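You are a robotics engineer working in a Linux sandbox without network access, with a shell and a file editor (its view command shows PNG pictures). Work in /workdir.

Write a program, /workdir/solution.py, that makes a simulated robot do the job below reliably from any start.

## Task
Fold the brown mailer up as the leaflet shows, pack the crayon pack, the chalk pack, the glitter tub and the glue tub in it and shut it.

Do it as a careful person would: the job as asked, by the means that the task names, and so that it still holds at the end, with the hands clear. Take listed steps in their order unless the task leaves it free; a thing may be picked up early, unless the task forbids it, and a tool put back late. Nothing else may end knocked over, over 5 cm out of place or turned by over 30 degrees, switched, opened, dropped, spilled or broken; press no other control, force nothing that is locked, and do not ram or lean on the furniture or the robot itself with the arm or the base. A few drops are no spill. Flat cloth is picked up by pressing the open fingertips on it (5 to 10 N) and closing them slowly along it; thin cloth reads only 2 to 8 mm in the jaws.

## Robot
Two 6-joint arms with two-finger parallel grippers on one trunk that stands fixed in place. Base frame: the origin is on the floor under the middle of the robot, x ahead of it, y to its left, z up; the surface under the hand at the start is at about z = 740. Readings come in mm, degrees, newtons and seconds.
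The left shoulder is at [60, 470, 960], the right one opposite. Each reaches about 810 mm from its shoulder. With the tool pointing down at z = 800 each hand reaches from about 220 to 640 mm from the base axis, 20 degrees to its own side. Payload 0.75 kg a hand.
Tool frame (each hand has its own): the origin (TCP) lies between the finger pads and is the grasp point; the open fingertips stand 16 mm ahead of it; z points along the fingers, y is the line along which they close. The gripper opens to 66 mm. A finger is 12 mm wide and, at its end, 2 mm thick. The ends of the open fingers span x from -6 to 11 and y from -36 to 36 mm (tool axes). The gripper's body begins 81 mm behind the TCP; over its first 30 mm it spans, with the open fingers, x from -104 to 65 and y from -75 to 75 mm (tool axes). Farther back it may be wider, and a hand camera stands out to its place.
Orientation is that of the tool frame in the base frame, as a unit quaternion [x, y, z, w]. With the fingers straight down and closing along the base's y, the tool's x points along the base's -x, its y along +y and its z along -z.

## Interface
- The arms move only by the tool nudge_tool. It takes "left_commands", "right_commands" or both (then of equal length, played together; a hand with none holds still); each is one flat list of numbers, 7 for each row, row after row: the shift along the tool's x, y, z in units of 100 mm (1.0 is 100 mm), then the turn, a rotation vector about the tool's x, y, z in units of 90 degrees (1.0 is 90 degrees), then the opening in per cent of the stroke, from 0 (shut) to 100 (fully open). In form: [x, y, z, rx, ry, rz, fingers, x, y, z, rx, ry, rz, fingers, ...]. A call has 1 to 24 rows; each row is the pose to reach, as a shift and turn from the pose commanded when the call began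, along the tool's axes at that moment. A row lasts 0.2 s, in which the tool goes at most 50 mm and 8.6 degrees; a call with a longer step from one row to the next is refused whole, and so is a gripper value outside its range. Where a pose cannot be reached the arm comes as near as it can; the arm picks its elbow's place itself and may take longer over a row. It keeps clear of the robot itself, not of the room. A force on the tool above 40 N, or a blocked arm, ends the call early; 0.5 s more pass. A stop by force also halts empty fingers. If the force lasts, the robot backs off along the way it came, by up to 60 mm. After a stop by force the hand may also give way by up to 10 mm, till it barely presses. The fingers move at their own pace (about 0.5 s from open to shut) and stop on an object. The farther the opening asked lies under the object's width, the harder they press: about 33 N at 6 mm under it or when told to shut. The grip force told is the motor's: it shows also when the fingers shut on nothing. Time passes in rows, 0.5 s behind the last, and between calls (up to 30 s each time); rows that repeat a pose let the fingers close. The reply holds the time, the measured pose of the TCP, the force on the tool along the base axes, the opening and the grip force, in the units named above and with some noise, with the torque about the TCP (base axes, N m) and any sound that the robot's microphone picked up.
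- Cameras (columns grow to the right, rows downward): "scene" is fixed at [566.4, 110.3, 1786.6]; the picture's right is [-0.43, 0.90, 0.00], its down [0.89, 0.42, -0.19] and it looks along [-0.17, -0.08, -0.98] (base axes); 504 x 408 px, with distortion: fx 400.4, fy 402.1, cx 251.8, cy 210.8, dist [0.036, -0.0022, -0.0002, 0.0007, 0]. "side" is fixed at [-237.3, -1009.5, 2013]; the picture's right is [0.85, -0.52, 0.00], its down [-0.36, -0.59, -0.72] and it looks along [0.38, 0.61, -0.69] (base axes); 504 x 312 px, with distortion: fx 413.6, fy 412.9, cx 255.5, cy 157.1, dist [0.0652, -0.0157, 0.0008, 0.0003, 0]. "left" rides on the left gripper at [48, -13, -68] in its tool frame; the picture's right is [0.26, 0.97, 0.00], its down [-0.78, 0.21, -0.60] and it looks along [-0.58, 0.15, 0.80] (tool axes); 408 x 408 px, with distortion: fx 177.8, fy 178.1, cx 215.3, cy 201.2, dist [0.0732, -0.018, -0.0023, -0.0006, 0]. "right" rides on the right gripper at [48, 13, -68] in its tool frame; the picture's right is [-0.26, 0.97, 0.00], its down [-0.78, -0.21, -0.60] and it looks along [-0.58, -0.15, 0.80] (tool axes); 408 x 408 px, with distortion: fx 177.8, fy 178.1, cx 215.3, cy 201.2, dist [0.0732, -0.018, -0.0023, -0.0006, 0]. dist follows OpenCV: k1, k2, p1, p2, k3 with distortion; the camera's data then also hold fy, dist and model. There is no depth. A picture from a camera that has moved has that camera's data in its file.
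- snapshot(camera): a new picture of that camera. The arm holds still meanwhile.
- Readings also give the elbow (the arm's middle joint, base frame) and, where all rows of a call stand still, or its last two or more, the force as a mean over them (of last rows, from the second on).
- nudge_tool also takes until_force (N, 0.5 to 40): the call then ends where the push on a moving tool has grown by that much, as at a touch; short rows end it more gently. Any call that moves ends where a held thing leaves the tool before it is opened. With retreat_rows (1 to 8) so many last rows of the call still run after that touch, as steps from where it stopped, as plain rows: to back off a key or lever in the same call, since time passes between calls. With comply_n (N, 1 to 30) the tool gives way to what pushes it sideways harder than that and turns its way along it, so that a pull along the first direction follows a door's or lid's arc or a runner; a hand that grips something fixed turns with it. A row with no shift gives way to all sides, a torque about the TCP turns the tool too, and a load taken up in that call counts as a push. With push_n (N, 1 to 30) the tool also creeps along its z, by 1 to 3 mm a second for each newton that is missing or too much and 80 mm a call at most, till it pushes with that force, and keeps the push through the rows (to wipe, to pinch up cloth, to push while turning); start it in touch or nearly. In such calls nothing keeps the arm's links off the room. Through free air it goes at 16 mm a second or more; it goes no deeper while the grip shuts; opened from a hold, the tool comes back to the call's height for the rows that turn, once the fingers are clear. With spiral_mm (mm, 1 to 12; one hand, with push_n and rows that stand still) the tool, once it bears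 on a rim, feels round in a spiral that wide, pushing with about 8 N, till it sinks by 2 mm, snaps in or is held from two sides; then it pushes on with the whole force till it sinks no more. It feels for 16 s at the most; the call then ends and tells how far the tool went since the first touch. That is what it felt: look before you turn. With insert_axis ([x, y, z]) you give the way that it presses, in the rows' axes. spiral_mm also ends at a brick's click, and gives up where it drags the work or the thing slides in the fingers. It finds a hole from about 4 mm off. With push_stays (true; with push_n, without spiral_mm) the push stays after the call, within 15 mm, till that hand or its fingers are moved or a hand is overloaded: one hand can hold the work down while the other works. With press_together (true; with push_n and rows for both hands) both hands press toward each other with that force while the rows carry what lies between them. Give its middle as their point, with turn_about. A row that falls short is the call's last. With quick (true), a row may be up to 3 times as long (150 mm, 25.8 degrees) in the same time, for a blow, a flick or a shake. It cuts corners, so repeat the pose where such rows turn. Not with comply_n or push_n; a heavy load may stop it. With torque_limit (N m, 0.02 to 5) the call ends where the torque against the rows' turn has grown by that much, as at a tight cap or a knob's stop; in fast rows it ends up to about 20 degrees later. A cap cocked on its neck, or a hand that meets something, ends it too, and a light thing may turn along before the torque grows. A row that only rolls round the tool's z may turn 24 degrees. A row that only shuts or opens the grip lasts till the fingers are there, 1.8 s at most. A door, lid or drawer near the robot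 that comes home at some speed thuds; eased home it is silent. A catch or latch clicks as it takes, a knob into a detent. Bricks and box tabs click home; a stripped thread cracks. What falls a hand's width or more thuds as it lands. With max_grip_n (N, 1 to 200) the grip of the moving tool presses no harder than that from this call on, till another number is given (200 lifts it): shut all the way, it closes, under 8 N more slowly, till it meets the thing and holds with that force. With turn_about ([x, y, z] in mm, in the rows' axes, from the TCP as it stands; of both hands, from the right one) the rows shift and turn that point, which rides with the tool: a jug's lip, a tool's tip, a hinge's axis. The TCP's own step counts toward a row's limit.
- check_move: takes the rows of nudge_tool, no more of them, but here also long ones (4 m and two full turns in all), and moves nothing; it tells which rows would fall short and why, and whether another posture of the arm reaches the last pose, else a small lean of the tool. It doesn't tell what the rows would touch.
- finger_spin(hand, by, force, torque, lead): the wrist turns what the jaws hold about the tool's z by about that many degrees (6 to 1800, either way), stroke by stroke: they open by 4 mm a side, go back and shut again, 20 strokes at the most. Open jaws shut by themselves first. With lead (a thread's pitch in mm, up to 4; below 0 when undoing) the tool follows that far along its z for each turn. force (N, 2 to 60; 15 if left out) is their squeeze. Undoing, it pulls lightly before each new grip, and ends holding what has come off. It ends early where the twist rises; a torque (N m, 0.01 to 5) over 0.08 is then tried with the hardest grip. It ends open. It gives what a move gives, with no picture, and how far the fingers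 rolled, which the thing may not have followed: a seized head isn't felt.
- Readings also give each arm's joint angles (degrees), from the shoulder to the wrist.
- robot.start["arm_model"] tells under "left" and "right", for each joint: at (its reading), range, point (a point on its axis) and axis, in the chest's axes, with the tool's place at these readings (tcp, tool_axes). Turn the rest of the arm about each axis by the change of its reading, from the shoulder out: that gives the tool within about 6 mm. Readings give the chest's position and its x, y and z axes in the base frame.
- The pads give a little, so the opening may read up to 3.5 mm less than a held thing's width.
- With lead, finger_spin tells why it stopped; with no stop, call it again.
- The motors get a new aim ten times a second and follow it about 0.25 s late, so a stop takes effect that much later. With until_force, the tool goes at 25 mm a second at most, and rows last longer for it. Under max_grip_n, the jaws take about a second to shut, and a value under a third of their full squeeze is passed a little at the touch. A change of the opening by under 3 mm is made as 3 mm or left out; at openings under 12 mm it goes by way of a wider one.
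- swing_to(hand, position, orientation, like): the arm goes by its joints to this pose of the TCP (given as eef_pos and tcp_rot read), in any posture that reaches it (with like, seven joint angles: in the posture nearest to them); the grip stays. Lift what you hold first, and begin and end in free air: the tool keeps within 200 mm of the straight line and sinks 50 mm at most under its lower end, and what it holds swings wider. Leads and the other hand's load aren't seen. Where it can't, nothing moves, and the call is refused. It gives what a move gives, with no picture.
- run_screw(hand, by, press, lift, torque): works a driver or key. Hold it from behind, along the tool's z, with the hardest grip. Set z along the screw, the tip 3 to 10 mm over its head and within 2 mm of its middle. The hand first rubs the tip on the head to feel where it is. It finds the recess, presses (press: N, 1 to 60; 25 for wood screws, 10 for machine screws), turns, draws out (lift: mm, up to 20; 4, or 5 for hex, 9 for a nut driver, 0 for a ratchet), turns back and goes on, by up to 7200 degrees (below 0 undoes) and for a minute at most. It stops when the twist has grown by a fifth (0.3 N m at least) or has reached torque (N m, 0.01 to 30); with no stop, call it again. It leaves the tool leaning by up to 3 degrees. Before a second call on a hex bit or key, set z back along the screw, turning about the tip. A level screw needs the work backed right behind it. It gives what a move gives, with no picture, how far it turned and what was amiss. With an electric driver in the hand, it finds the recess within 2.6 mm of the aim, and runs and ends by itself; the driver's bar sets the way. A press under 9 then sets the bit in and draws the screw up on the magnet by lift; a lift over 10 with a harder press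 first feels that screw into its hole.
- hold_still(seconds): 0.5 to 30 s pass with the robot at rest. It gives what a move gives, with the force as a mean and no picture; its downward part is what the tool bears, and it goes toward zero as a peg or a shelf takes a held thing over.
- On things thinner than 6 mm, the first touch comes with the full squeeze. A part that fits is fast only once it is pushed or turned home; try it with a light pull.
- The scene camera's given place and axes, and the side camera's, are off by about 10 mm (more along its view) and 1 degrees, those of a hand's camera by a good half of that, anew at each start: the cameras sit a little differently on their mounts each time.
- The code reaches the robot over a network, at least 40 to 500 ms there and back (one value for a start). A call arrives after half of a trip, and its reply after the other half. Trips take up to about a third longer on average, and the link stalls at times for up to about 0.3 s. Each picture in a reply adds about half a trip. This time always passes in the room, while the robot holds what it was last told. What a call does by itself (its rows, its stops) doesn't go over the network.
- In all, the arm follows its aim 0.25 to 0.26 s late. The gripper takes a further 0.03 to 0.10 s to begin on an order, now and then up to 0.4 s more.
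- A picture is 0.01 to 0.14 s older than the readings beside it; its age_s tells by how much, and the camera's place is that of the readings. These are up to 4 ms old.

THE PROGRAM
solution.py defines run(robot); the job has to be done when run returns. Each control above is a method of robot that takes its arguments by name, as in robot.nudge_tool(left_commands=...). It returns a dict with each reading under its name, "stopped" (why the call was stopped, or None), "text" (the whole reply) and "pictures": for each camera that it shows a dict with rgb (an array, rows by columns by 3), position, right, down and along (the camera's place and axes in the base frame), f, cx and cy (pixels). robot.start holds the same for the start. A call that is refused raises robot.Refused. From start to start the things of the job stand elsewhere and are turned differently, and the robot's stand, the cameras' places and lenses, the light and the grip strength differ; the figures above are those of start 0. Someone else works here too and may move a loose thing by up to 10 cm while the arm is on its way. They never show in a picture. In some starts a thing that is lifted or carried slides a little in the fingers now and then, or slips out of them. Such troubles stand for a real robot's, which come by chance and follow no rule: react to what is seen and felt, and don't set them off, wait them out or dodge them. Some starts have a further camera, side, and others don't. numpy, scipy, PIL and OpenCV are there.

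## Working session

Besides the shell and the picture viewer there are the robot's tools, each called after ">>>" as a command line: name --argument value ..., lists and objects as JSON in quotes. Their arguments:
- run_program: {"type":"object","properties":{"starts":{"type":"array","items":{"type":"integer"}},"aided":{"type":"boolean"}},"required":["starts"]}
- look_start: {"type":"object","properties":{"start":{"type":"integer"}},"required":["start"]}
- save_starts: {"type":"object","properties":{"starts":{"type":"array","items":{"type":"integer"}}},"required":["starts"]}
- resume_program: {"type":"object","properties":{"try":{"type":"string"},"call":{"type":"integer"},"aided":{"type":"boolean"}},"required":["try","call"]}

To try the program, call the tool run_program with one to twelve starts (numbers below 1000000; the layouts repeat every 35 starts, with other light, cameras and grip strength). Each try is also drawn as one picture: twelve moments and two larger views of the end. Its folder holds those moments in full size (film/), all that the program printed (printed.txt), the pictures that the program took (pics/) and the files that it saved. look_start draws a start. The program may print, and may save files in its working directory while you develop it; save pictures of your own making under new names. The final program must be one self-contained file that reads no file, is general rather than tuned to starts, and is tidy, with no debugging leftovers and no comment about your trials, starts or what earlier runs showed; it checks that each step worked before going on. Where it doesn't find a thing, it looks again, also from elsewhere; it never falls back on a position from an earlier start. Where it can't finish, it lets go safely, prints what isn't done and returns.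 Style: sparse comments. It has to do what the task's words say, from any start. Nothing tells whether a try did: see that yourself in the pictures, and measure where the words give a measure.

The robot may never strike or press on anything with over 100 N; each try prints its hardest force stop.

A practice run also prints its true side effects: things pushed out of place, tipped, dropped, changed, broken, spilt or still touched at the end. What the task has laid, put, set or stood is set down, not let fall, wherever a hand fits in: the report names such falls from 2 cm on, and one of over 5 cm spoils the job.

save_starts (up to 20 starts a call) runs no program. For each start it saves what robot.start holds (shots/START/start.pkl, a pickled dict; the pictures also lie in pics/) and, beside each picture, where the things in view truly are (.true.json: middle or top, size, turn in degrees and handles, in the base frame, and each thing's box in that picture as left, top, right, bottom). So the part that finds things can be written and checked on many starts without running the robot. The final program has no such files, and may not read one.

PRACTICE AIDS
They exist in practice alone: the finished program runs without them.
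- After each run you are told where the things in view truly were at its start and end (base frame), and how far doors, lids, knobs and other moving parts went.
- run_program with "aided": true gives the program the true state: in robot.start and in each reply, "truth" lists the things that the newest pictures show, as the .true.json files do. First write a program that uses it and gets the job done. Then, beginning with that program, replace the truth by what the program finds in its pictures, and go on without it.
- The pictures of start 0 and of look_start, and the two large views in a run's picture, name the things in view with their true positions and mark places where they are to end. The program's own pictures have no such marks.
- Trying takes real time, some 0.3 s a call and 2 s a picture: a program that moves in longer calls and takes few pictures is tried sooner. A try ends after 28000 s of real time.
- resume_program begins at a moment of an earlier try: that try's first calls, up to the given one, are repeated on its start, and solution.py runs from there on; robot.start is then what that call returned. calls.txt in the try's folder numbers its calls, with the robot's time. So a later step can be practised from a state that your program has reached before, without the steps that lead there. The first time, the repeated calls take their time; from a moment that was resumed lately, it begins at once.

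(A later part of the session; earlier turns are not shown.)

```bash
cd /workdir && ls && wc -l src/*.py && cat mk.sh && cat exp.py && cat src/core.py
```

```text
ck.py
dq.py
dry.py
ed.py
exp.py
geo.py
lay.py
lay2.py
lib0.py
mk.sh
mont.py
mv.py
old
ov.py
pics
rect.py
runs
shots
solution.py
src
start0
t.py
t1.py
t2.py
te.py
tg.py
tmp
tr.py
ts.py
view.py
   357 src/core.py
   176 src/dev.py
    74 src/goods.py
    78 src/main.py
   223 src/pack.py
   574 src/prim.py
   466 src/see.py
   148 src/task.py
  2096 total
#!/bin/bash
# mk.sh [exp.py] : dev build;  mk.sh final : tidy build
cd /workdir; P="src/core.py src/see.py src/goods.py src/task.py src/prim.py $(ls src/pack.py 2>/dev/null) src/main.py"
if [ "$1" = final ]; then cat $P > solution.py; else cat $P src/dev.py ${1:-exp.py} > solution.py; fi
python3 -c "import ast;ast.parse(open('/workdir/solution.py').read())"
TRIES, LAST, ORACLE = 4, None, False
"""Fold a roll-end mailer, pack four things from the tray into it and shut it.

Lengths are in mm and angles in degrees. The mailer's frame has u to its right,
v from its front wall toward the lid and w up.
"""
import re
from functools import partial
from itertools import product, takewhile

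import cv2
import numpy as np
from scipy.ndimage import map_coordinates
from scipy.spatial.transform import Rotation

TABLE = 740.0
OPEN = 66.0
UP = np.array([0.0, 0.0, 1.0])
DOWN = np.diag([-1.0, 1.0, -1.0])
UPPER_ARM, FOREARM, HAND = 305.9, 300.0, 199.7
JOINT_LOW = np.array([-170, -100, 8, -170, 9, -171])
JOINT_HIGH = np.array([170, 68.5, 174, 170, 124, 171])
FRICTION_LAG = np.array([0.1, 0.62, 0.4, 0.1, 0.1, 0.1])
JOINT_STIFFNESS = np.array([69, 265, 260, 60, 115, 60.0])
NO_LOAD = np.zeros(3)


def block(*spans):
    steps = [np.linspace(a, b, int((b - a) / 24) + 2) for a, b in spans]
    return np.stack(np.meshgrid(*steps), -1).reshape(-1, 3)


BODY = np.vstack([block((-28, 28), (-75, 75), (-110, -78)), block((28, 68), (-25, 25), (-95, -68)),
                  block((-125, -28), (-22, 22), (-150, -97)), block((-35, 35), (-30, 30), (-230, -110))])
FINGER = np.array([(x, y, 16 - h) for h in range(0, 75, 12) for x in (-0.7 - 0.365 * h, 9.3 + 0.2 * h)
                   for y in (0.1 * h, np.interp(h, (0, 36, 56, 76), (2.3, 18, 25, 28)))])


class Failed(Exception):
    pass


def need(condition, problem):
    if not condition:
        raise Failed(problem)


# ---------------------------------------------------------------- geometry

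def unit(v):
    v = np.asarray(v, float)
    return v / np.linalg.norm(v)


def sin(a):
    return np.sin(np.radians(a))


def cos(a):
    return np.cos(np.radians(a))


def heading(v):
    return np.degrees(np.arctan2(v[1], v[0]))


def wrap(a, period=360):
    return (a + period / 2) % period - period / 2


def spin(vector):
    return cv2.Rodrigues(np.radians(np.asarray(vector, float)))[0]


def rot(axis, angle):
    return spin(unit(axis) * angle)


def turn_between(a, b):
    return Rotation.from_matrix(b @ a.T).as_rotvec(degrees=True)


def tool_axes(along, closing):
    z = unit(along)
    x = unit(np.cross(closing, z))
    return np.column_stack([x, np.cross(z, x), z])


def fingertip(side=0, width=0.0):
    """The end of one finger's pad (side +-1), or the point between both, in the tool frame."""
    return np.array([4.3, side * width / 2, 16.0])


def hand_points(poses, width):
    finger = FINGER + [0, width / 2, 0]
    points = np.vstack([BODY, finger, finger * [1, -1, 1]])
    return np.vstack([p + points @ axes.T for p, axes, *_ in poses])


def put(local, point, axes):
    """The tool pose that brings a point of the tool frame to a point of the room."""
    return np.asarray(point, float) - axes @ local, axes


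def backed(pose, distance):
    return (pose[0] - distance * pose[1][:, 2], *pose[1:])


# ---------------------------------------------------------------- arms

class Arm:
    """One arm. Poses are true ones: the calibration and the joints' lag are allowed for here."""

    def __init__(self, name, reply):
        self.name = name
        self.sign = -1 if name == "left" else 1
        self.shoulder = np.array([60.0, -470.0 * self.sign, 960.0])
        self.cal = np.zeros(12)
        self.mount = np.zeros(6)
        self.lag = np.column_stack([FRICTION_LAG, np.zeros(6)])
        self.lag_cov = np.array([np.diag([0.25 * b, 0.3]) ** 2 for b in FRICTION_LAG])
        self.drag = np.zeros(6)
        self.opening = OPEN
        self.read(reply)
        self.restart()

    def read(self, reply):
        get = lambda key: np.array(reply[f"{self.name}_{key}"], float)
        self.q = get("joint angles")[[0, 1, 3, 4, 5, 6]]
        self.reading = get("eef_pos"), Rotation.from_quat(get("tcp_rot")).as_matrix()
        self.force = get("wrist_force")
        self.width = float(get("grip_width"))
        self.squeeze = float(get("grip_force"))

    def restart(self):
        self.sent, self.aim, self.load, self.adrift = self.reading, self.pose, NO_LOAD, True
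        self.drag[:] = 0
        self.lag[:, 1] = 0
        self.lag_cov[:, 1, 1] += 0.25

    @property
    def pose(self):
        return self.correct(self.q, *self.reading, self.cal)

    def tip(self, side=0):
        p, axes = self.pose
        return p + axes @ fingertip(side, self.width)

    def forward(self, q):
        out = np.array([cos(q[0]), self.sign * sin(q[0]), 0])
        upper = out * sin(q[1] + 11.3) + UP * cos(q[1] + 11.3)
        fore = out * sin(q[1] + q[2]) + UP * cos(q[1] + q[2])
        pitch = spin(self.sign * fore * q[3]) @ [-out[1], out[0], 0]
        z = spin(pitch * q[4]) @ fore
        y = spin(self.sign * z * q[5]) @ pitch
        return self.shoulder + UPPER_ARM * upper + FOREARM * fore + HAND * z, tool_axes(z, y)

    def inverse(self, p, axes):
        z = axes[:, 2]
        d = p - HAND * z - self.shoulder
        span = np.linalg.norm(d)
        if not 60 < span < 603:
            return None
        corner = lambda a, b: np.degrees(np.arccos((a * a + span * span - b * b) / (2 * a * span)))
        swept = lambda a, b, about: np.degrees(np.arctan2(np.cross(a, b) @ about, a @ b))
        out = unit([d[0], d[1], 0])
        slope = np.degrees(np.arccos(d[2] / span))
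        upper, lower = slope - corner(UPPER_ARM, FOREARM) - 11.3, slope + corner(FOREARM, UPPER_ARM)
        fore = out * sin(lower) + UP * cos(lower)
        pitch = unit(np.cross(fore, z))
        return np.array([self.sign * heading(d), upper, lower - upper,
                         swept(np.cross(UP, out), pitch, self.sign * fore), swept(fore, z, pitch),
                         swept(pitch, axes[:, 1], self.sign * z)])

    def correct(self, q, p, axes, cal):
        """Where a frame on the hand truly is, given where the motors read it."""
        (p0, a0), (p1, a1), base = self.forward(q), self.forward(q + cal[:6]), spin(cal[9:])
        change = a1 @ a0.T
        return self.shoulder + cal[6:9] + base @ (p1 + change @ (p - p0) - self.shoulder), base @ change @ axes

    def solve(self, p, axes, margin=0):
        base = spin(-self.cal[9:])
        q = self.inverse(self.shoulder + base @ (p - self.shoulder - self.cal[6:9]), base @ axes)
        if q is None:
            return None
        q -= self.cal[:6]
        return q if np.all((q > JOINT_LOW + margin) & (q < JOINT_HIGH - margin)) else None

    def room(self, poses):
        """How far the worst pose of a way is from a joint's limit or the robot's plate; below 0 it won't do."""
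        worst, q = np.inf, None
        for p, axes, *_ in poses:
            last, q = q, self.solve(p, axes)
            if q is None or last is not None and np.abs(q - last).max() > 150:
                return -1
            body = p + BODY @ axes.T
            plate = np.maximum(body[:, 0] - 186, body[:, 2] - 842).min()
            worst = min(worst, (q - JOINT_LOW).min(), (JOINT_HIGH - q).min(), plate)
        return worst

    def behind(self, pose, distance):
        """The pose backed off along the hand, as far as the arm gets."""
        return next((backed(pose, d) for d in range(distance, 0, -5) if self.room([backed(pose, d)]) > 2), pose)

    def loaded(self, p, axes, load, margin=-1.5):
        """The joints' aim that holds a pose while the fingertips push with a force."""
        q = self.solve(p, axes, margin)
        if q is None or not load.any():
            return q
        tips = np.array([a + b @ fingertip() for a, b in map(self.forward, q + np.vstack([np.zeros(6), 0.01 * np.eye(6)]))])
        levers = (tips[1:] - tips[0]) / 1000 / np.radians(0.01)
        return q + np.degrees(levers @ load / JOINT_STIFFNESS)

    def commands(self, rows):
        """The poses to command, each led by the joints' friction lag, so that the hand follows the rows."""
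        last, drag, out = self.loaded(*self.aim, self.load, -5), self.drag, []
        for p, axes, opening, load in rows:
            q = self.loaded(p, axes, load)
            if q is None:
                raise Failed(f"the {self.name} hand cannot reach {np.round(p)}")
            if last is not None:
                drag = np.clip(drag + (q - last) / 0.15, -1, 1)
            last = q
            out.append((*self.forward(q + self.lag[:, 0] * drag - self.lag[:, 1]), opening, drag))
        return out

    def learn_lag(self, travel):
        sent, reached = self.inverse(*self.sent), self.inverse(*self.reading)
        if sent is None or reached is None or np.abs(reached - sent).max() > 3:
            return
        for j, error in enumerate(reached - sent):
            cov, h = self.lag_cov[j], np.array([-self.drag[j], 1.0])
            cov[1, 1] += (0.05 + min(0.3, 0.0015 * travel)) ** 2
            gain = cov @ h / (h @ cov @ h + 0.1 ** 2)
            self.lag[j] += gain * (error - h @ self.lag[j])
            cov -= np.outer(gain, h @ cov)

    def polar(self, p, axes):
        d = p - HAND * axes[:, 2] - self.shoulder
        local = rot(UP, -heading(d)) @ axes
        across = np.cross(-UP, local[:, 2])
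        size = max(np.linalg.norm(across), 1e-9)
        lean = across / size * np.degrees(np.arctan2(size, -local[2, 2]))
        twist = heading((spin(-lean) @ local @ DOWN)[:, 0])
        return np.array([heading(d), np.hypot(d[0], d[1]), p[2], lean[0], lean[1], twist])

    def unpolar(self, c):
        axes = rot(UP, c[0]) @ spin([c[3], c[4], 0]) @ rot(UP, c[5]) @ DOWN
        rise, radius = c[2] - HAND * axes[2, 2] - self.shoulder[2], c[1]
        while True:
            p = self.shoulder + rot(UP, c[0]) @ [radius, 0, rise] + HAND * axes[:, 2]
            if radius < c[1] - 60 or self.solve(p, axes) is not None:
                return p, axes
            radius -= 3

    def route(self, goal, height=0, opening=None, start=None):
        """Waypoints up to a height, round the shoulder and down to the goal."""
        start, end = self.polar(*(start or self.aim)), self.polar(*goal[:2])
        above = [np.r_[c[:2], max(c[2], height), c[3:]] for c in (start, end)]
        way = []
        for a, b in ((start, above[0]), above, (above[1], end)):
            shift = np.linalg.norm(self.unpolar(b)[0] - self.unpolar(a)[0])
            swing = abs(b[0] + b[5] - a[0] - a[5]) + np.linalg.norm(b[3:5] - a[3:5])
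            n = int(np.ceil(max(shift / 36, swing / 7) - 0.01))
            way += [(*self.unpolar(a + (b - a) * i / n), opening, NO_LOAD) for i in range(1, n + 1)]
        return way[:-1] + [(*goal[:2], opening, NO_LOAD)]


def subdivide(start, way, step, turn):
    """Rows along waypoints (position, axes[, opening[, load]]); what is left out or None stays as it was."""
    p, axes, opening, load = start
    rows = []
    for waypoint in way:
        p1, axes1, opening1, load1 = (*waypoint, None, None)[:4]
        opening, load1 = opening if opening1 is None else opening1, load if load1 is None else load1
        swing = turn_between(axes, axes1)
        n = max(1, int(np.ceil(max(np.linalg.norm(p1 - p) / step, np.linalg.norm(swing) / turn,
                                   np.linalg.norm(load1 - load) / 5))))
        rows += [(p + (p1 - p) * t, spin(swing * t) @ axes, opening, load + (load1 - load) * t)
                 for t in np.arange(1, n + 1) / n]
        p, axes, load = p1, axes1, load1
    return rows


class Rig:
    def __init__(self, robot):
        self.robot = robot
        self.left, self.right = Arm("left", robot.start), Arm("right", robot.start)
        self.arms = self.left, self.right
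        self.clicks = 0

    def nudge(self, arm, order, **options):
        p0, axes0 = arm.sent
        rows = [float(x) for p, axes, opening, *_ in order
                for x in (*axes0.T @ (p - p0) / 100, *axes0.T @ turn_between(axes0, axes) / 90, 100 * opening / OPEN)]
        reply = self.robot.nudge_tool(**{f"{arm.name}_commands": rows}, **options)
        for each in self.arms:
            each.read(reply)
        self.clicks += reply["text"].count("click")
        return reply

    def anchor(self, arm):
        """Nudges count from the last command, which a stop changes: make it a known pose again."""
        (p, axes), q = arm.sent, arm.q
        if arm.adrift:
            arm.read(self.robot.swing_to(hand=arm.name, position=p.tolist(), like=[*q[:2], 0.0, *q[2:]],
                                         orientation=Rotation.from_matrix(axes).as_quat().tolist()))
            arm.adrift = False

    def move(self, arm, way, step=42, turn=8, hold=1, free=False, **options):
        """Play waypoints; free says that the hand touches nothing at the end."""
        rows, origin = subdivide((*arm.aim, arm.opening, arm.load), way, step, turn), arm.aim[0]
        rows += rows[-1:] * hold
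        while rows:
            order = self.within_limits(arm, rows)
            order = order[:int(np.ceil(len(order) / np.ceil(len(order) / 24)))]
            reply = self.nudge(arm, order, **options)
            slip = re.search(r"row (\d+).*left the tool", reply["stopped"] or "")
            *arm.sent, arm.opening, arm.drag, done = order[int(slip[1]) - 1 if slip else -1]
            if done:
                *arm.aim, _, arm.load = rows[done - 1]
            rows = rows[done:]
            for each in self.arms if reply["stopped"] else ():
                each.adrift = True
                if slip or each is not arm:
                    self.anchor(each)
            if not slip and (reply["stopped"] or "approached as far as" in reply["text"]):
                arm.restart()
                raise Failed(f"the {arm.name} hand was stopped")
        if free:
            arm.learn_lag(np.linalg.norm(arm.aim[0] - origin))

    @staticmethod
    def within_limits(arm, rows):
        """Commands in steps that a row can take, each with the number of rows that are done by then."""
        last, out = (*arm.sent, arm.opening, NO_LOAD), []
        for done, (p, axes, opening, drag) in enumerate(arm.commands(rows)):
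            pieces = subdivide(last, [(p, axes, opening)], 49, 8.5)
            out += [(*piece[:3], drag, done + (piece is pieces[-1])) for piece in pieces]
            last = p, axes, opening, NO_LOAD
        return out

    def travel(self, arm, goal, height=0, opening=None):
        self.move(arm, arm.route(goal, height, opening), hold=2, free=True)

    def arrive(self, arm, way, tolerance=0.8, step=14):
        """Move through free air and correct what the hand ends off by."""
        self.move(arm, way, step, hold=2, free=True)
        for _ in range(3):
            if np.linalg.norm(arm.pose[0] - way[-1][0]) > tolerance:
                arm.aim = arm.pose
                self.move(arm, way[-1:], hold=2, free=True)

    def grip(self, arm, opening, rows=3, force=200):
        self.move(arm, [(*arm.aim, opening)], hold=rows, max_grip_n=force)

    def let_go(self, arm, back, opening):
        self.move(arm, [(*arm.aim, opening, NO_LOAD)] * 3 + [arm.behind(arm.aim, back)], step=25, hold=0, max_grip_n=200)
```

```bash
cd /workdir && cat src/prim.py
```

```text
# ---------------------------------------------------------------- moving and holding the mailer

ASKEW, LID_FAR, RIGHT_OUT, LEFT_OUT = (295, 299, -17), (328, 240, -88), (385, 215, 85), (390, 200, -88)
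FLIPS = 1, -1


class Section:
    """The upright plane across a crease. Angles rise from the table outside the crease and go on over it."""

    def __init__(self, box, u, v, out, flip=-1, lean=0):
        self.origin, self.out, self.flip, self.lean = box(u, v, HALF_THICK), box.axes @ [*out, 0], flip, lean

    def way(self, angle):
        return self.out * cos(angle) + UP * sin(angle)

    def at(self, *links):
        return self.origin + sum(length * self.way(angle) for length, angle in zip(links[::2], links[1::2]))

    def push(self, down, inward=0):
        return -down * UP - inward * self.out

    def hand(self, point, angle, width=0, finger=0, load=NO_LOAD):
        """The hand pointing back along an angle, with its inner (+1) or outer (-1) fingertip at a point."""
        axes = tool_axes(-self.way(angle), self.way(angle + 90) * self.flip) @ spin([0, self.lean, 0])
        point = point + 4 * sin(abs(self.lean)) * self.way(angle)
        return (*put(fingertip(finger * self.flip, width), point, axes), width, load)


def camera_down(along, closing):
    axes = tool_axes(along, closing)
    return axes if axes[2, 0] < 0 else axes @ spin([0, 0, 180])


def pinch_card(job, arm):
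    job.grip(arm, 0)
    need(arm.width > 1, "the fingers missed the card")


def carry(job, station):
    """Slide the flat blank toward a station, as far as the arm gets, with two fingertips set in its slots."""
    arm = job.left

    def at(m, w, side, lean, down=0, ahead=0):
        axes = camera_down(-UP * cos(lean) - m.u * sin(lean), m.v)
        return (*put(np.array([8.0, 0, 16.5]), m(95 * side + ahead * np.sign(lean), 0, w), axes), None, -down * UP)

    def reachable(m, hold):
        x, y, yaw = station
        places, wide = [m], y - min(60, 2 * abs(yaw - m.yaw))
        for goal in ((x, wide, m.yaw), (x, wide, yaw), station):
            places += job.places_to(*goal, places[-1])
        return list(takewhile(lambda each: arm.room([at(each, w, *hold) for w in (0, 60)]) > 2, places))

    holds = lambda: 35 < arm.width < 41
    for ahead in (0, -2, 2, 0):
        hold = max(product((1, -1), (-20, 20)), key=lambda hold: len(reachable(job.box, hold)))
        job.begin(arm, lambda m: [[(*at(m, 60, *hold)[:2], OPEN)]])
        job.arrive(arm, [at(job.box, 8, *hold, 0, ahead - 1)])
        job.move(arm, [at(job.box, 0.5, *hold, 4, ahead - 1), at(job.box, 0.3, *hold, 4, ahead + 2.5)], step=3, hold=0)
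        job.grip(arm, 20, rows=8, force=12)
        places = reachable(job.box, hold) if holds() else []
        if places:
            job.move(arm, [at(m, 1, *hold, 2) for m in places], step=20, turn=6, hold=2)
            job.box = places[-1]
        lost = places and not holds()
        job.grip(arm, 46, rows=2)
        job.move(arm, [(arm.aim[0] + 60 * UP, arm.aim[1], None, NO_LOAD)])
        if lost:
            job.park(arm)
            job.box = match_blank(job.view(), np.arange(-200, 90, 4), (350, 200), 400)[0].bent(job.box.angles)
        if places:
            return
    raise Failed("the fingertips did not enter the slots")


def haul(job, station, lift):
    """Move the mailer by what the left hand holds of it."""
    arm, places = job.left, job.places_to(*station)
    p, axes = job.box.local(arm.aim[0]), job.box.axes.T @ arm.aim[1]
    way = [(m(*p) + lift * UP, m.axes @ axes, None, NO_LOAD) for m in [job.box] + places]
    job.move(arm, way + [(places[-1](*p), way[-1][1])], step=25, turn=7, hold=2)
    job.box = places[-1]


def take_front(job, u, angle, places=(), *choices):
    """Take the front wall by its faces and stand it at an angle."""
    def way(m, flip, lean):
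        s, *onward = (Section(each, u, -61.5, (0, -1), flip, lean) for each in [m, *places])
        held = [each.hand(each.at(36, angle), angle + 1) for each in [s, *onward]]
        return [s.hand(s.at(r, m.angles["front"]), 85, 50) for r in (95, 38)], held[:1], held[1:]

    into, held, _ = job.begin(job.left, way, *choices)
    job.move(job.left, into, step=22, free=True)
    job.move(job.left, held, step=4, hold=3, max_grip_n=200)
    need(job.left.width > 1, "the fingers missed the front wall")


def bring(job, station):
    """Make sure that the mailer stands at a station."""
    there = lambda: job.box.apart(job.kept_clear(Mailer(*station, job.box.angles))) < 22
    for _ in range(5):
        if there():
            return
        release(job)
        if job.box.angles["front"] < 55:
            carry(job, station)
        else:
            take_front(job, 0, 88, job.places_to(*station), FLIPS, (0, 15, -15, 30, -30))
            haul(job, station, 2)
            job.let_go(job.left, 60, 44)
        job.see(job.left)
    need(there(), "the mailer could not be moved into reach")


def lift_off(job):
    (p, axes), job.held = job.right.aim, None
    job.move(job.right, [(p, axes, None, NO_LOAD), (p + 15 * UP, axes), backed((p + 15 * UP, axes), 110)], step=30, hold=0)


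def release(job):
    if job.held:
        lift_off(job)
        job.aside(job.right)


def bear_on(job, way, force, *choices):
    """The right hand comes in by a way and presses down at its end."""
    into, down = job.begin(job.right, way, *choices)
    job.held = "touch"
    job.arrive(job.right, into[1:], 1.5)
    job.move(job.right, down + [(*down[-1][:2], None, -force * UP)], step=3)


def pin(job, side):
    """Hold a flat side flap down."""
    def way(m, lean):
        axes = camera_down(-UP * cos(lean) - side * m.u * sin(lean), m.v)
        at = lambda w: (*put(np.array([9.3, 0, 16]), m(162 if side > 0 else -150, -6, w), axes), 60)
        return [backed(at(30), 25), at(9)], [at(2)]

    if job.held != "pin":
        release(job)
        bear_on(job, way, 14, (42, 46))
        job.held = "pin"


def prop(job):
    """Hold the left flap down with one finger while the other stands the back wall up by its flat ear."""
    def at(m, wall, w):
        along = -UP * cos(43) + m.u * sin(43)
        axes = rot(along, 16) @ camera_down(along, m.v)
        rear, depth = np.sign(axes[:, 1] @ m.v), np.arange(75)
        p = put(np.array([9.3, -rear * OPEN / 2, 16]), m(-137, 0, w), axes)[0]
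        u, v, h = m.local(p + np.column_stack([-0.7 - 0.365 * depth, rear * (OPEN / 2 + 0.1 * depth), 16 - depth]) @ axes.T).T
        return p - m.v * (v - 63 - h / np.tan(np.radians(wall)))[(h < 60) & (abs(u) < 155)].min(), axes, OPEN

    def way(m):
        behind = at(m, m.angles["back"] - 9, 9)
        return [backed(behind, 80), behind, at(m, 91, 8)], [at(m, 91, 2)]

    if job.held != "prop":
        take_front(job, 20, 92, (), (-1,), (0,))
        job.move(job.left, [(*job.left.aim, 0, -8 * UP)], hold=0)
        # As the front wall stands up, its ear lays a loose outer wall flat.
        loose = job.box.angles["outer", 1] < 70
        job.expect({"front": 92, **({("outer", 1): 0.1} if loose else {})})
        if job.held:
            job.let_go(job.right, 80, job.right.opening)
        bear_on(job, way, 18)
        job.held = "prop"
        job.let_go(job.left, 60, 44)
        job.expect({"back": 87, **({"front": 80, ("outer", 1): 11} if loose else {"front": 90})})


def saddle(job):
    """Lay the open fingers across the front right corner: one on the front wall's edge, one on the side wall."""
    def way(m, slope, swivel):
        c, s = cos(45 + swivel), sin(45 + swivel)
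        axes = camera_down((m.v * s - m.u * c) * cos(slope) - UP * sin(slope), m.u * s + m.v * c)
        at = lambda w: (*put(np.array([12.3, 0, 1]), m(101 - 34 * s, -61.5 + 34 * c, w), axes), OPEN)
        return [at(105), at(70)], [at(64)]

    if job.held != "saddle":
        release(job)
        job.aside(job.left)
        bear_on(job, way, 16, (21, 27), (0, -10, 10))
        job.held = "saddle"


# ---------------------------------------------------------------- flaps that lie on the table

def flap_section(m, name, offset=0):
    _, (u, v), out, outline = PANELS[name]
    s = Section(m, u + offset * abs(out[1]), v + offset * abs(out[0]), out, 1 if name == "front" else -1)
    return s, np.max((np.array(outline) - (u, v)) @ out)


def prise(job, name, grip, tilt, offset=0):
    """Press one fingertip down beyond a flap's crease, pinch its edge with the other and tilt the hand."""
    arm = job.left
    notch, gap = (11, 5) if name == "front" else (0, 2.5)
    inside = OPEN - gap + notch - flap_section(job.box, name)[1]

    def hand(m, d, w, tilt, width, down=0, inward=0):
        s = flap_section(m, name, offset)[0]
        return s.hand(s.at(-d, 0, w, 90), 88.1 + tilt, width, 1, s.push(down, inward))

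    for attempt in range(4):
        if job.box.angles[name] >= 10:
            return
        job.begin(arm, lambda m: [[hand(m, inside, 70, 0, OPEN)]])
        if job.box.angles[name] >= 10:
            return
        m, force, job.doubts = job.box, min(28, 16 + grip + attempt), {name: (0, 35)}
        s = flap_section(m, name, offset)[0]
        job.arrive(arm, [hand(m, inside, 7, 0, OPEN)])
        job.move(arm, [hand(m, inside, 1.5, 0, OPEN), hand(m, inside, 1.5, 0, OPEN, 14, 2)], step=3, hold=2)
        down, narrow = 14 + force - arm.force[2], OPEN - gap - 10 - tilt / 8
        job.move(arm, [hand(m, inside, 1.5, 0, OPEN, down, 0.09 * force)], hold=0)
        job.grip(arm, narrow, rows=6, force=grip + attempt)
        width, pivot = arm.width, (s.origin - arm.tip(s.flip)) @ s.out
        way = [hand(m, pivot, 1.5, t, width, down, 0.2 * force) for t in np.linspace(0, tilt, 8)]
        job.move(arm, [(p, axes, narrow, load) for p, axes, _, load in way], step=20, hold=0)
        width = min(OPEN, arm.width + 7)
        eased = hand(m, pivot, 1.5, tilt - 8, width)
        job.move(arm, [hand(m, pivot, 1.5, tilt - 8, width, down / 2), eased, backed(eased, 25), hand(m, pivot - 10, 75, 10, width)],
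                 step=14, turn=7, max_grip_n=200)
        job.expect({name: 14})
        job.see(arm)
    need(job.box.angles[name] >= 10, "a flap could not be prised up")


def take_flap(job, name, offset=0):
    """Slide a finger under a raised flap and take it by its faces, at 40 degrees. Returns how far from the crease."""
    arm, angle = job.left, job.box.angles[name]
    length = flap_section(job.box, name)[1]
    depth = min(length * sin(angle) - 3.5, 17)
    r = length - 1.4 * depth - 2

    def way(m):
        s = flap_section(m, name, offset)[0]
        low = lambda d, w: s.hand(s.at(length * cos(angle) - d, 0, w, 90), 44, 30, -1)
        if angle > 30:
            at = lambda r: s.hand(s.at(r, angle), max(angle, 44), 36)
            return [at(length + 45), at(length + 12)], [at(r)], [s.hand(s.at(r, 40), 44)]
        return ([backed(low(-14, 12), 35), low(-14, 12)], [low(-6, 0.5), low(depth, 0.5)],
                [s.hand(s.at(r, angle + 8), 44, 12), s.hand(s.at(r, 40), 44)])

    near, under, close = job.begin(arm, way)
    job.arrive(arm, near[1:])
    job.move(arm, under, step=6)
    job.move(arm, close, step=3, hold=3, max_grip_n=200)
    need(arm.width > 1, "the fingers missed a flap")
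    return r


def swing(s, r, start, end, force):
    """Turn a held flap round its crease, pressing down so that the mailer stays on the table."""
    angles = np.linspace(start, end, int(abs(end - start) / 7) + 2)
    return [s.hand(s.at(r, a), a + 3, 0, 0, s.push(down, 0.28 * down))
            for a, down in zip(angles, force * np.interp(angles, (40, 65, 90), (0.2, 0.35, 1)))]


def fold_front(job):
    arm = job.left
    bring(job, ASKEW)
    prise(job, "front", 10, 40)
    bring(job, ASKEW)
    r = take_flap(job, "front", 45)
    s, job.doubts = flap_section(job.box, "front", 45)[0], {"front": (10, 90)}
    job.move(arm, swing(s, r, 42, 78, 7) + swing(s, r, 75, 42, 0), hold=0)
    job.move(arm, [s.hand(s.at(d, 40), 44, width) for d, width in ((r, 18), (r, 18), (25, 18), (25, 0))], step=6, hold=3)
    again = swing(s, 25, 140, 140, 7) + swing(s, 25, 133, 100, 3) + swing(s, 25, 107, 140, 7)
    job.move(arm, swing(s, 25, 42, 140, 7) + 5 * again + again[-1:] * 3 + swing(s, 25, 133, 84, 0), hold=0)
    job.let_go(arm, 80, 36)
    job.expect({"front": 80})
    job.see(arm)
    need(job.box.angles["front"] > 70, "the front wall sprang back")


def lift_tuck(job):
    arm = job.left
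    bring(job, ASKEW)
    prise(job, "tuck", 14, 46)
    r, job.doubts = take_flap(job, "tuck"), {"tuck": (10, 90)}
    job.move(arm, swing(flap_section(job.box, "tuck")[0], r, 42, 80, 3))
    job.expect({"tuck": 80})
    haul(job, LID_FAR, 5)
    s = flap_section(job.box, "tuck")[0]
    job.move(arm, swing(s, r, 84, 125, 5) + swing(s, r, 118, 80, 0), hold=0)
    job.let_go(arm, 60, 40)
    job.expect({"tuck": 62})
    job.see(arm)
    need(job.box.angles["tuck"] > 50, "the tuck flap sprang back")


def fold_back(job):
    """Raise the back wall by the tuck flap, with the lid as a lever, and work its crease."""
    def way(m):
        s, back = Section(m, 0, 61.5, (0, 1)), m.angles["back"]
        hand = lambda a, h, force=0: s.hand(s.at(183, a, 36, h, -1.5 * bool(force), 90), h + 3, 0, 0, s.push(force))
        lid = back + m.angles["lid"]
        tuck = max(84, lid + m.angles["tuck"])
        into = [s.hand(s.at(63.1, back, 119.7, lid, r, tuck), tuck + 3, 56) for r in (80, 36)]
        up = [hand(a, np.interp(a, (0, 60, 98), (80, 84, 96))) for a in range(int(lid) + 7, 92, 7)] + [hand(98, 96, 8)]
        over = [hand(a, np.interp(a, (98, 152), (96, 138)), np.interp(a, (98, 120, 150), (8, 5, 3))) for a in range(104, 153, 6)]
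        over += (over[-1:] + over[-2:1:-1] + over[3:]) * 4 + over[-1:] * 3
        return into, up, over + [hand(a, np.interp(a, (80, 152), (90, 138))) for a in range(144, 79, -8)]

    arm = job.left
    bring(job, LID_FAR)
    prise(job, ("inner", -1), 11, 42)
    bring(job, LID_FAR)
    pin(job, 1)
    into, up, over = job.begin(arm, way)
    job.move(arm, into, step=22, hold=2, free=True)
    pinch_card(job, arm)
    job.doubts = {"back": (0, 90), "lid": (-20, 30), "tuck": (-10, 70)}
    job.move(arm, up + over, step=26, hold=0)
    job.expect({"back": 74, "lid": 6, "tuck": 10})
    job.doubts = {"back": (0, 90)}
    job.let_go(arm, 45, 30)
    release(job)
    job.see(arm)
    need(job.box.angles["back"] > 60, "the back wall sprang back")


# ---------------------------------------------------------------- flaps that stand free

def crease(m, name):
    """A flap's crease: a point on it, the flap's way out at an angle, and the way along the crease."""
    parent, (u, v), (du, dv), _ = PANELS[name]
    axes = m.frames()[0][NAMES.index(parent)]
    return m.point(parent, u, v), lambda a: axes @ [du * cos(a), dv * cos(a), sin(a)], axes @ [abs(dv), abs(du), 0]


def push_ear(job, name):
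    """Reach behind an ear on the right side with shut fingers and push it round its crease."""
    def way(m, flip, swivel):
        s = Section(m, 103.3, 0, (cos(swivel), sin(swivel)), flip)
        origin, out, axis = crease(m, name)
        origin = origin + axis * (86.5 if name[0] == "back ear" else -86.5)
        hand = lambda a, off=6.5, force=0: s.hand(origin + 38 * out(a) - off * out(a + 90), np.interp(a, (0, 60), (38, 42)),
                                                  0, 0, force * out(a + 90))
        now = max(0, m.angles[name] - 10)
        fold = [hand(a, force=1.5) for a in np.linspace(now, 140, 12)]
        return ([backed(hand(now, 26), 50), hand(now, 26)],
                fold + fold[-1:] * 3 + [hand(a) for a in np.linspace(125, 72, 4)] + [backed(hand(72), 60)])

    into, fold = job.begin(job.left, way, FLIPS, (0, 10, -10, 20, -20, 30, -30))
    job.move(job.left, into[1:] + fold, step=16, hold=0)
    job.check(name, 70, 0, 90)


def swivel(job, name, along, tilts, r, most):
    """Take a flap by its faces, turn it round its crease and bring it back to where it will rest."""
    rest = 0.6 * (most - 15)

    def way(m, tilt, flip):
        origin, out, axis = crease(m, name)

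        def hand(a, width=0):
            axes = tool_axes(-out(a) * cos(tilt) - axis * sin(tilt), out(a + 90) * flip)
            return (*put(fingertip(), origin + along * axis + r * out(a), axes), width)
        now = m.angles[name]
        return ([backed(hand(now, 56), 60), hand(now, 56)],
                [hand(a) for a in np.linspace(now, most, 12)] + [hand(most)] * 2 + [hand(a) for a in np.linspace(most, rest + 6, 6)])

    into, fold = job.begin(job.left, way, tilts, FLIPS, shape={name: 90})
    job.move(job.left, into[1:], step=20, free=True)
    pinch_card(job, job.left)
    job.doubts = {name: (0, 90)}
    job.move(job.left, fold, step=30, hold=0)
    job.let_go(job.left, 60, 30)
    job.check(name, rest, 0, 90)


def squeeze(job, name, along, tilts, r, lead=0):
    """Push a flap round its crease with one open finger, then squeeze it against the panel that it hangs on."""
    def way(m, tilt, flip, turn):
        origin, out, axis = crease(m, name)
        now, wide = m.angles[name], min(OPEN, r + 23)
        axes = tool_axes(-out(turn) * cos(tilt) - axis * sin(tilt), out(turn + 90) * flip)

        def hand(a, width, off=2, ahead=0):
            point = origin + along * axis + r * out(a) - off * out(a + 90) + ahead * out(90)
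            return (*put(fingertip(flip, width), point, axes), width)
        snug = lambda a: r * sin(a) - 2 * cos(a) + 1.5
        fold = [hand(a, wide, np.interp(a - now, (0, 30), (12, 2)), lead * np.interp(a, (now + 8, now + 22, 110, 120), (0, 1, 1, 0.5)))
                for a in np.linspace(now, 120, 9)]
        close = [hand(a, snug(a) + np.interp(a, (120, 150), (20, 0))) for a in np.linspace(130, 168, 5)]
        leave = [hand(a, min(wide, snug(a) + 2 + (168 - a) / 3)) for a in np.linspace(153, 75, 5)]
        return ([backed(hand(now, wide, 30), 45), hand(now, wide, 30)] + fold,
                close + [(*close[-1][:2], 0)], leave + [backed(leave[-1], 60)])

    arm = job.left
    fold, close, leave = job.begin(arm, way, tilts, FLIPS, (0, 10, -10), shape={name: 90})
    job.move(arm, fold[1:], step=12, hold=0, max_grip_n=10)
    job.move(arm, close, step=16, hold=5)
    width = arm.width
    job.move(arm, leave, step=16, hold=0, max_grip_n=200)
    need(4 < width < 12, "a flap slipped out of the squeeze")
    job.expect({name: 95})


def fold_wing(job, side, most, tilts):
    name = "wing", side
    if job.box.angles[name] < 45:
        swivel(job, name, 170, tilts, 32, most)
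    squeeze(job, name, 178, (0, 15, 30), 30, 6)


def lean_lid(job):
    """Push the lid back till it stays out of the way."""
    def way(m, flip, lean):
        s, now = Section(m, -35, 61.5, (0, 1), flip, lean), m.angles["lid"]
        hand = lambda a, off=4: s.hand(s.at(63, 90, 70, 90 + a, off, 180 + a), np.interp(a, (-72, 10), (100, 150)))
        return [hand(now, 25)], [hand(a) for a in (*np.linspace(now, -72, 9), -72, -72, *np.linspace(-72, -20, 5))]

    push, job.doubts = job.begin(job.left, way, FLIPS, (0, 20, -20), shape={"lid": -80})[1], {"lid": (-45, 10)}
    job.move(job.left, push, step=20, hold=0)
    job.check("lid", -28, -45, 10)


# ---------------------------------------------------------------- the rolled side walls

def raise_side(job, side, offset):
    """From a hold on the inner wall: on to the narrow strip beyond it, round the strip's crease and up with the outer wall."""
    arm, raised = job.left, lambda: job.box.point(("inner", side), side * 232, 0)[2] > TABLE + 60
    if raised():
        return
    prise(job, ("inner", side), 11, 42, -10)
    r = take_flap(job, ("inner", side), offset)
    s = Section(job.box, side * 103.3, offset, (side, 0))
    deep = lambda d: s.hand(s.at(66.4, 22, d, 44), 47, 13)
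    turn = lambda a, b: s.hand(s.at(63, a, 3.4, a + b), a + b + 8)
    job.arrive(arm, [s.hand(s.at(69.8, a, r, 44), 47) for a in (0, 8, 15, 22)] + [deep(r + 3), deep(r + 3), deep(0)], step=8)
    job.grip(arm, 0, rows=4)
    job.move(arm, [turn(a, b) for a, b in zip(np.linspace(22, 14, 10), np.linspace(20, 88, 10))]
             + [turn(a, np.interp(a, (14, 85), (88, 45))) for a in np.linspace(14, 85, 11)]
             + [turn(a, 42) for a in np.linspace(77, 45, 5)], step=14, hold=0)
    job.expect({("outer", side): 46, ("top", side): 41, ("inner", side): 13})
    job.let_go(arm, 75, 30)
    job.doubts = {("outer", side): (0, 70), ("top", side): (0, 70)}
    job.see(arm)
    need(raised(), "the side wall fell back")


def rock_way(m, side, v):
    """Pinch the double wall and rock the hand, which draws the tabs down into their slots."""
    s = Section(m, 99.5 * side, v, (side, 0))
    at = lambda a, opening, down=0: (*s.hand(s.at(24, 90), a, 9)[:2], opening, s.push(down))
    return [at(85, 12)] * 2 + [at(85, 0)] * 6 + [at(92, 0, 6)] * 3 + [at(98, 0, 6)] * 3


def roll_way(m, side, clamp):
    """The fingers across the side wall's corner: one holds the outer wall up, the other turns the inner wall down."""
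    s = Section(m, 103.3 * side, -43 if clamp > 3 else -30, (side, 0))
    low = lambda outer: s.at(46, outer, 2, outer - 90)

    def push(outer, tilt, width, force, swung=0):
        p, axes, *rest = s.hand(low(outer), tilt, width, -1, s.push(force / 6, force))
        turn = rot(UP, -25 * side * swung) @ rot(s.way(tilt), 70 * side * swung)
        return (low(outer) + turn @ (p - low(outer)), turn @ axes, *rest)

    def astride(inner):
        deeper = np.interp(inner, (115, 142), (0, 1))
        tip = s.at(63, 90, 6.8, np.interp(inner, (50, 120), (130, 178)), 22 + 33 * deeper, 90 + inner, 1.5, inner)
        across = tip - low(89)
        tilt = np.degrees(np.arctan2(-across @ s.out, across[2])) * (1 - deeper) + 97 * deeper
        width = min(OPEN, (low(90) - tip) @ s.out / sin(tilt))
        load = s.push(np.interp(inner, (115, 145, 160, 168), (1, 5, 4, 0)), np.interp(inner, (110, 140), (clamp, 1)))
        return s.hand(tip + 16 * deeper * side * np.cross(UP, s.out), tilt, width, 1, load)

    rise = [s.hand(s.at(out, 0, w, 90), 42, 0, -1) for out, w in ((120, 45), (78, 9), (50, 9))]
    rise += [push(a, np.interp(a, (40, 78), (42, 24)), 0, max(0, a - 40) / 24) for a in (30, 42, 54, 66, 78)]
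    rise += [push(78, 24, width, 1.6) for width in (20, 40, 64)]
    if clamp > 3:
        # The free finger stands the front wall up; the outer wall, pressed on its edge, then keeps it there.
        turns = np.linspace(0, 1, 9)
        rise += [push(84, 24 + 18 * t, 64, 1.8, t) for t in turns] + [push(86, 42, w, 1.8, 1) for w in (52, 42, 34, 27, 27, 27)]
        rise += [push(89, 42, w, clamp, 1) for w in (26, 26, *range(26, 67, 4))]
        rise += [push(89, 23 + 19 * t * t, OPEN, clamp, t) for t in turns[::-1]]
    else:
        rise += [push(88, 30, 64, clamp)]
    down = [astride(b) for b in (*range(60, 111, 10), *range(115, 151, 5), 156, 162, 162, 168, 168, 168, 173, 173, 173, 177.5)]
    return rise, down[:7], down[7:] + [(*down[-1][:2], 0)] * 4, rock_way(m, side, -27 if clamp > 3 else -14)


def roll_side(job, side, clamp):
    arm, clicks, hinges = job.left, job.clicks, [(name, side) for name in ("outer", "top", "inner", "front ear", "back ear")]
    if side in job.latched:
        return
    *parts, rock = job.begin(arm, lambda m: roll_way(m, side, clamp))
    try:
        for part in parts:
            job.move(arm, part, step=6, hold=2, max_grip_n=200)
        for _ in range(3):
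            if job.clicks < clicks + 2 and 5 < arm.width < 20:
                job.grip(arm, max(12, arm.width + 2), rows=2)
                job.move(arm, rock, step=6, turn=3, hold=2)
    finally:
        if job.clicks > clicks:
            job.latched.add(side)
            job.expect(dict(zip(hinges, (90, 80, 100, 90, 90)), front=88, back=88))
        else:
            job.expect(dict(zip(hinges, (50, 48, 57, 78, 78))))
            job.doubts = dict(zip(hinges, ((0, 90), (30, 90), (0, 90))))
    job.let_go(arm, 80, 36)
    need(side in job.latched, "a side wall did not click home")


def press_side(job, side):
    def way(m, flip, lean):
        axes = tool_axes(m.v * sin(lean) - UP * cos(lean), m.v * flip)
        at = lambda w, force=0: (*put(fingertip(), m(97 * side, -30, w), axes), 0, -force * UP)
        return [at(105), at(72)], [at(66)] + [at(66, 18)] * 4 + [at(66)], [at(105)]

    arm = job.left
    above, down, away = job.begin(arm, way, FLIPS, (0, 8, 16, 24))
    job.arrive(arm, above[1:])
    job.move(arm, down, step=3, hold=0)
    height = job.box.local(arm.tip())[2]
    job.move(arm, away, hold=0)
    need(height < 76, "the side wall stands too high")
    job.expect({("top", side): 90, ("inner", side): 90, "front": 90, "back": 90})


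# ---------------------------------------------------------------- the lid

def shut_way(m, flip, lean):
    """The lid's front corner between the fingertips: they bend the tuck flap in and lead it past the front wall."""
    s = Section(m, -8, 61.5, (0, 1), flip, lean)
    hand = lambda a, r, h, width, off=1.5: s.hand(s.at(63.1, 90, r, 90 + a, off, a), h, width, -1)

    def astride(a, tuck, off=1.5):
        h = max(a + tuck / 2 - 4, np.interp(a, (-25, 10), (78, 72)))
        width = min(70 * cos(tuck / 2) + 3, np.interp(a, (0, 25), (38, OPEN)))
        r = 119.7 - width * sin(90 + a - h) + (1.5 + (width * cos(90 + a - h) - 1.5) * cos(tuck)) / sin(tuck)
        return hand(a, min(r, 112), h, width, off)

    now = m.angles["lid"]
    rest, bend = 100 if now < 15 else m.angles["tuck"] + 8, np.clip(now, 25, 55)
    down = [astride(a, rest) for a in np.linspace(now, bend, 7)] + [astride(bend, tuck) for tuck in np.linspace(rest, 138, 8)]
    down += [astride(a, np.interp(a, (64, 72), (138, 118))) for a in (*np.linspace(bend, 64, 8), 68, 72)]
    home = (73, 88, 110, 38), (74, 90, 90, 38), (76, 92, 72, 38), (80, 92, 76, 14), (85, 92, 82, 14), (90, 92, 89, 14)
    off = np.interp(now, (0, 25), (12, 1.5))
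    return [backed(astride(now, rest, off), 60)], down, [hand(*row) for row in home]


def shut(job):
    arm = job.left
    if job.box.angles["lid"] < 10:
        bring(job, LEFT_OUT)
    release(job)
    if job.box.angles["lid"] < 72:
        above, down, home = job.begin(arm, shut_way, FLIPS, (0, 15, -15, 30, -30), shape={"lid": 90, "tuck": 90})
        job.arrive(arm, above, 1.5)
        job.doubts = {"lid": (-30, 90), "tuck": (55, 90)}
        job.move(arm, [backed(above[0], -50)] + down + home, step=8)
    else:
        at = lambda m, w: (*put(fingertip(), m(0, -35, w), tool_axes(-UP, m.v)), 14)
        job.move(arm, job.begin(arm, lambda m: [[at(m, 125)], [at(m, 66)]])[1], step=8)
    job.move(arm, [(*arm.aim, None, -10 * UP)] * 4 + [(*arm.aim, None, NO_LOAD)])
    job.move(arm, [(arm.aim[0] + 70 * UP, arm.aim[1])], step=15)
    job.expect({"lid": 90, "tuck": 90})
    job.go(arm, (job.box(-175, -20, 110), tool_axes(-UP, job.box.v), OPEN))
    job.doubts = {"lid": (20, 90)}
    job.see(arm)
    if job.box.angles["lid"] < 72:
        job.expect({"tuck": 70})
    need(job.box.angles["lid"] > 84, "the lid sprang open")
```

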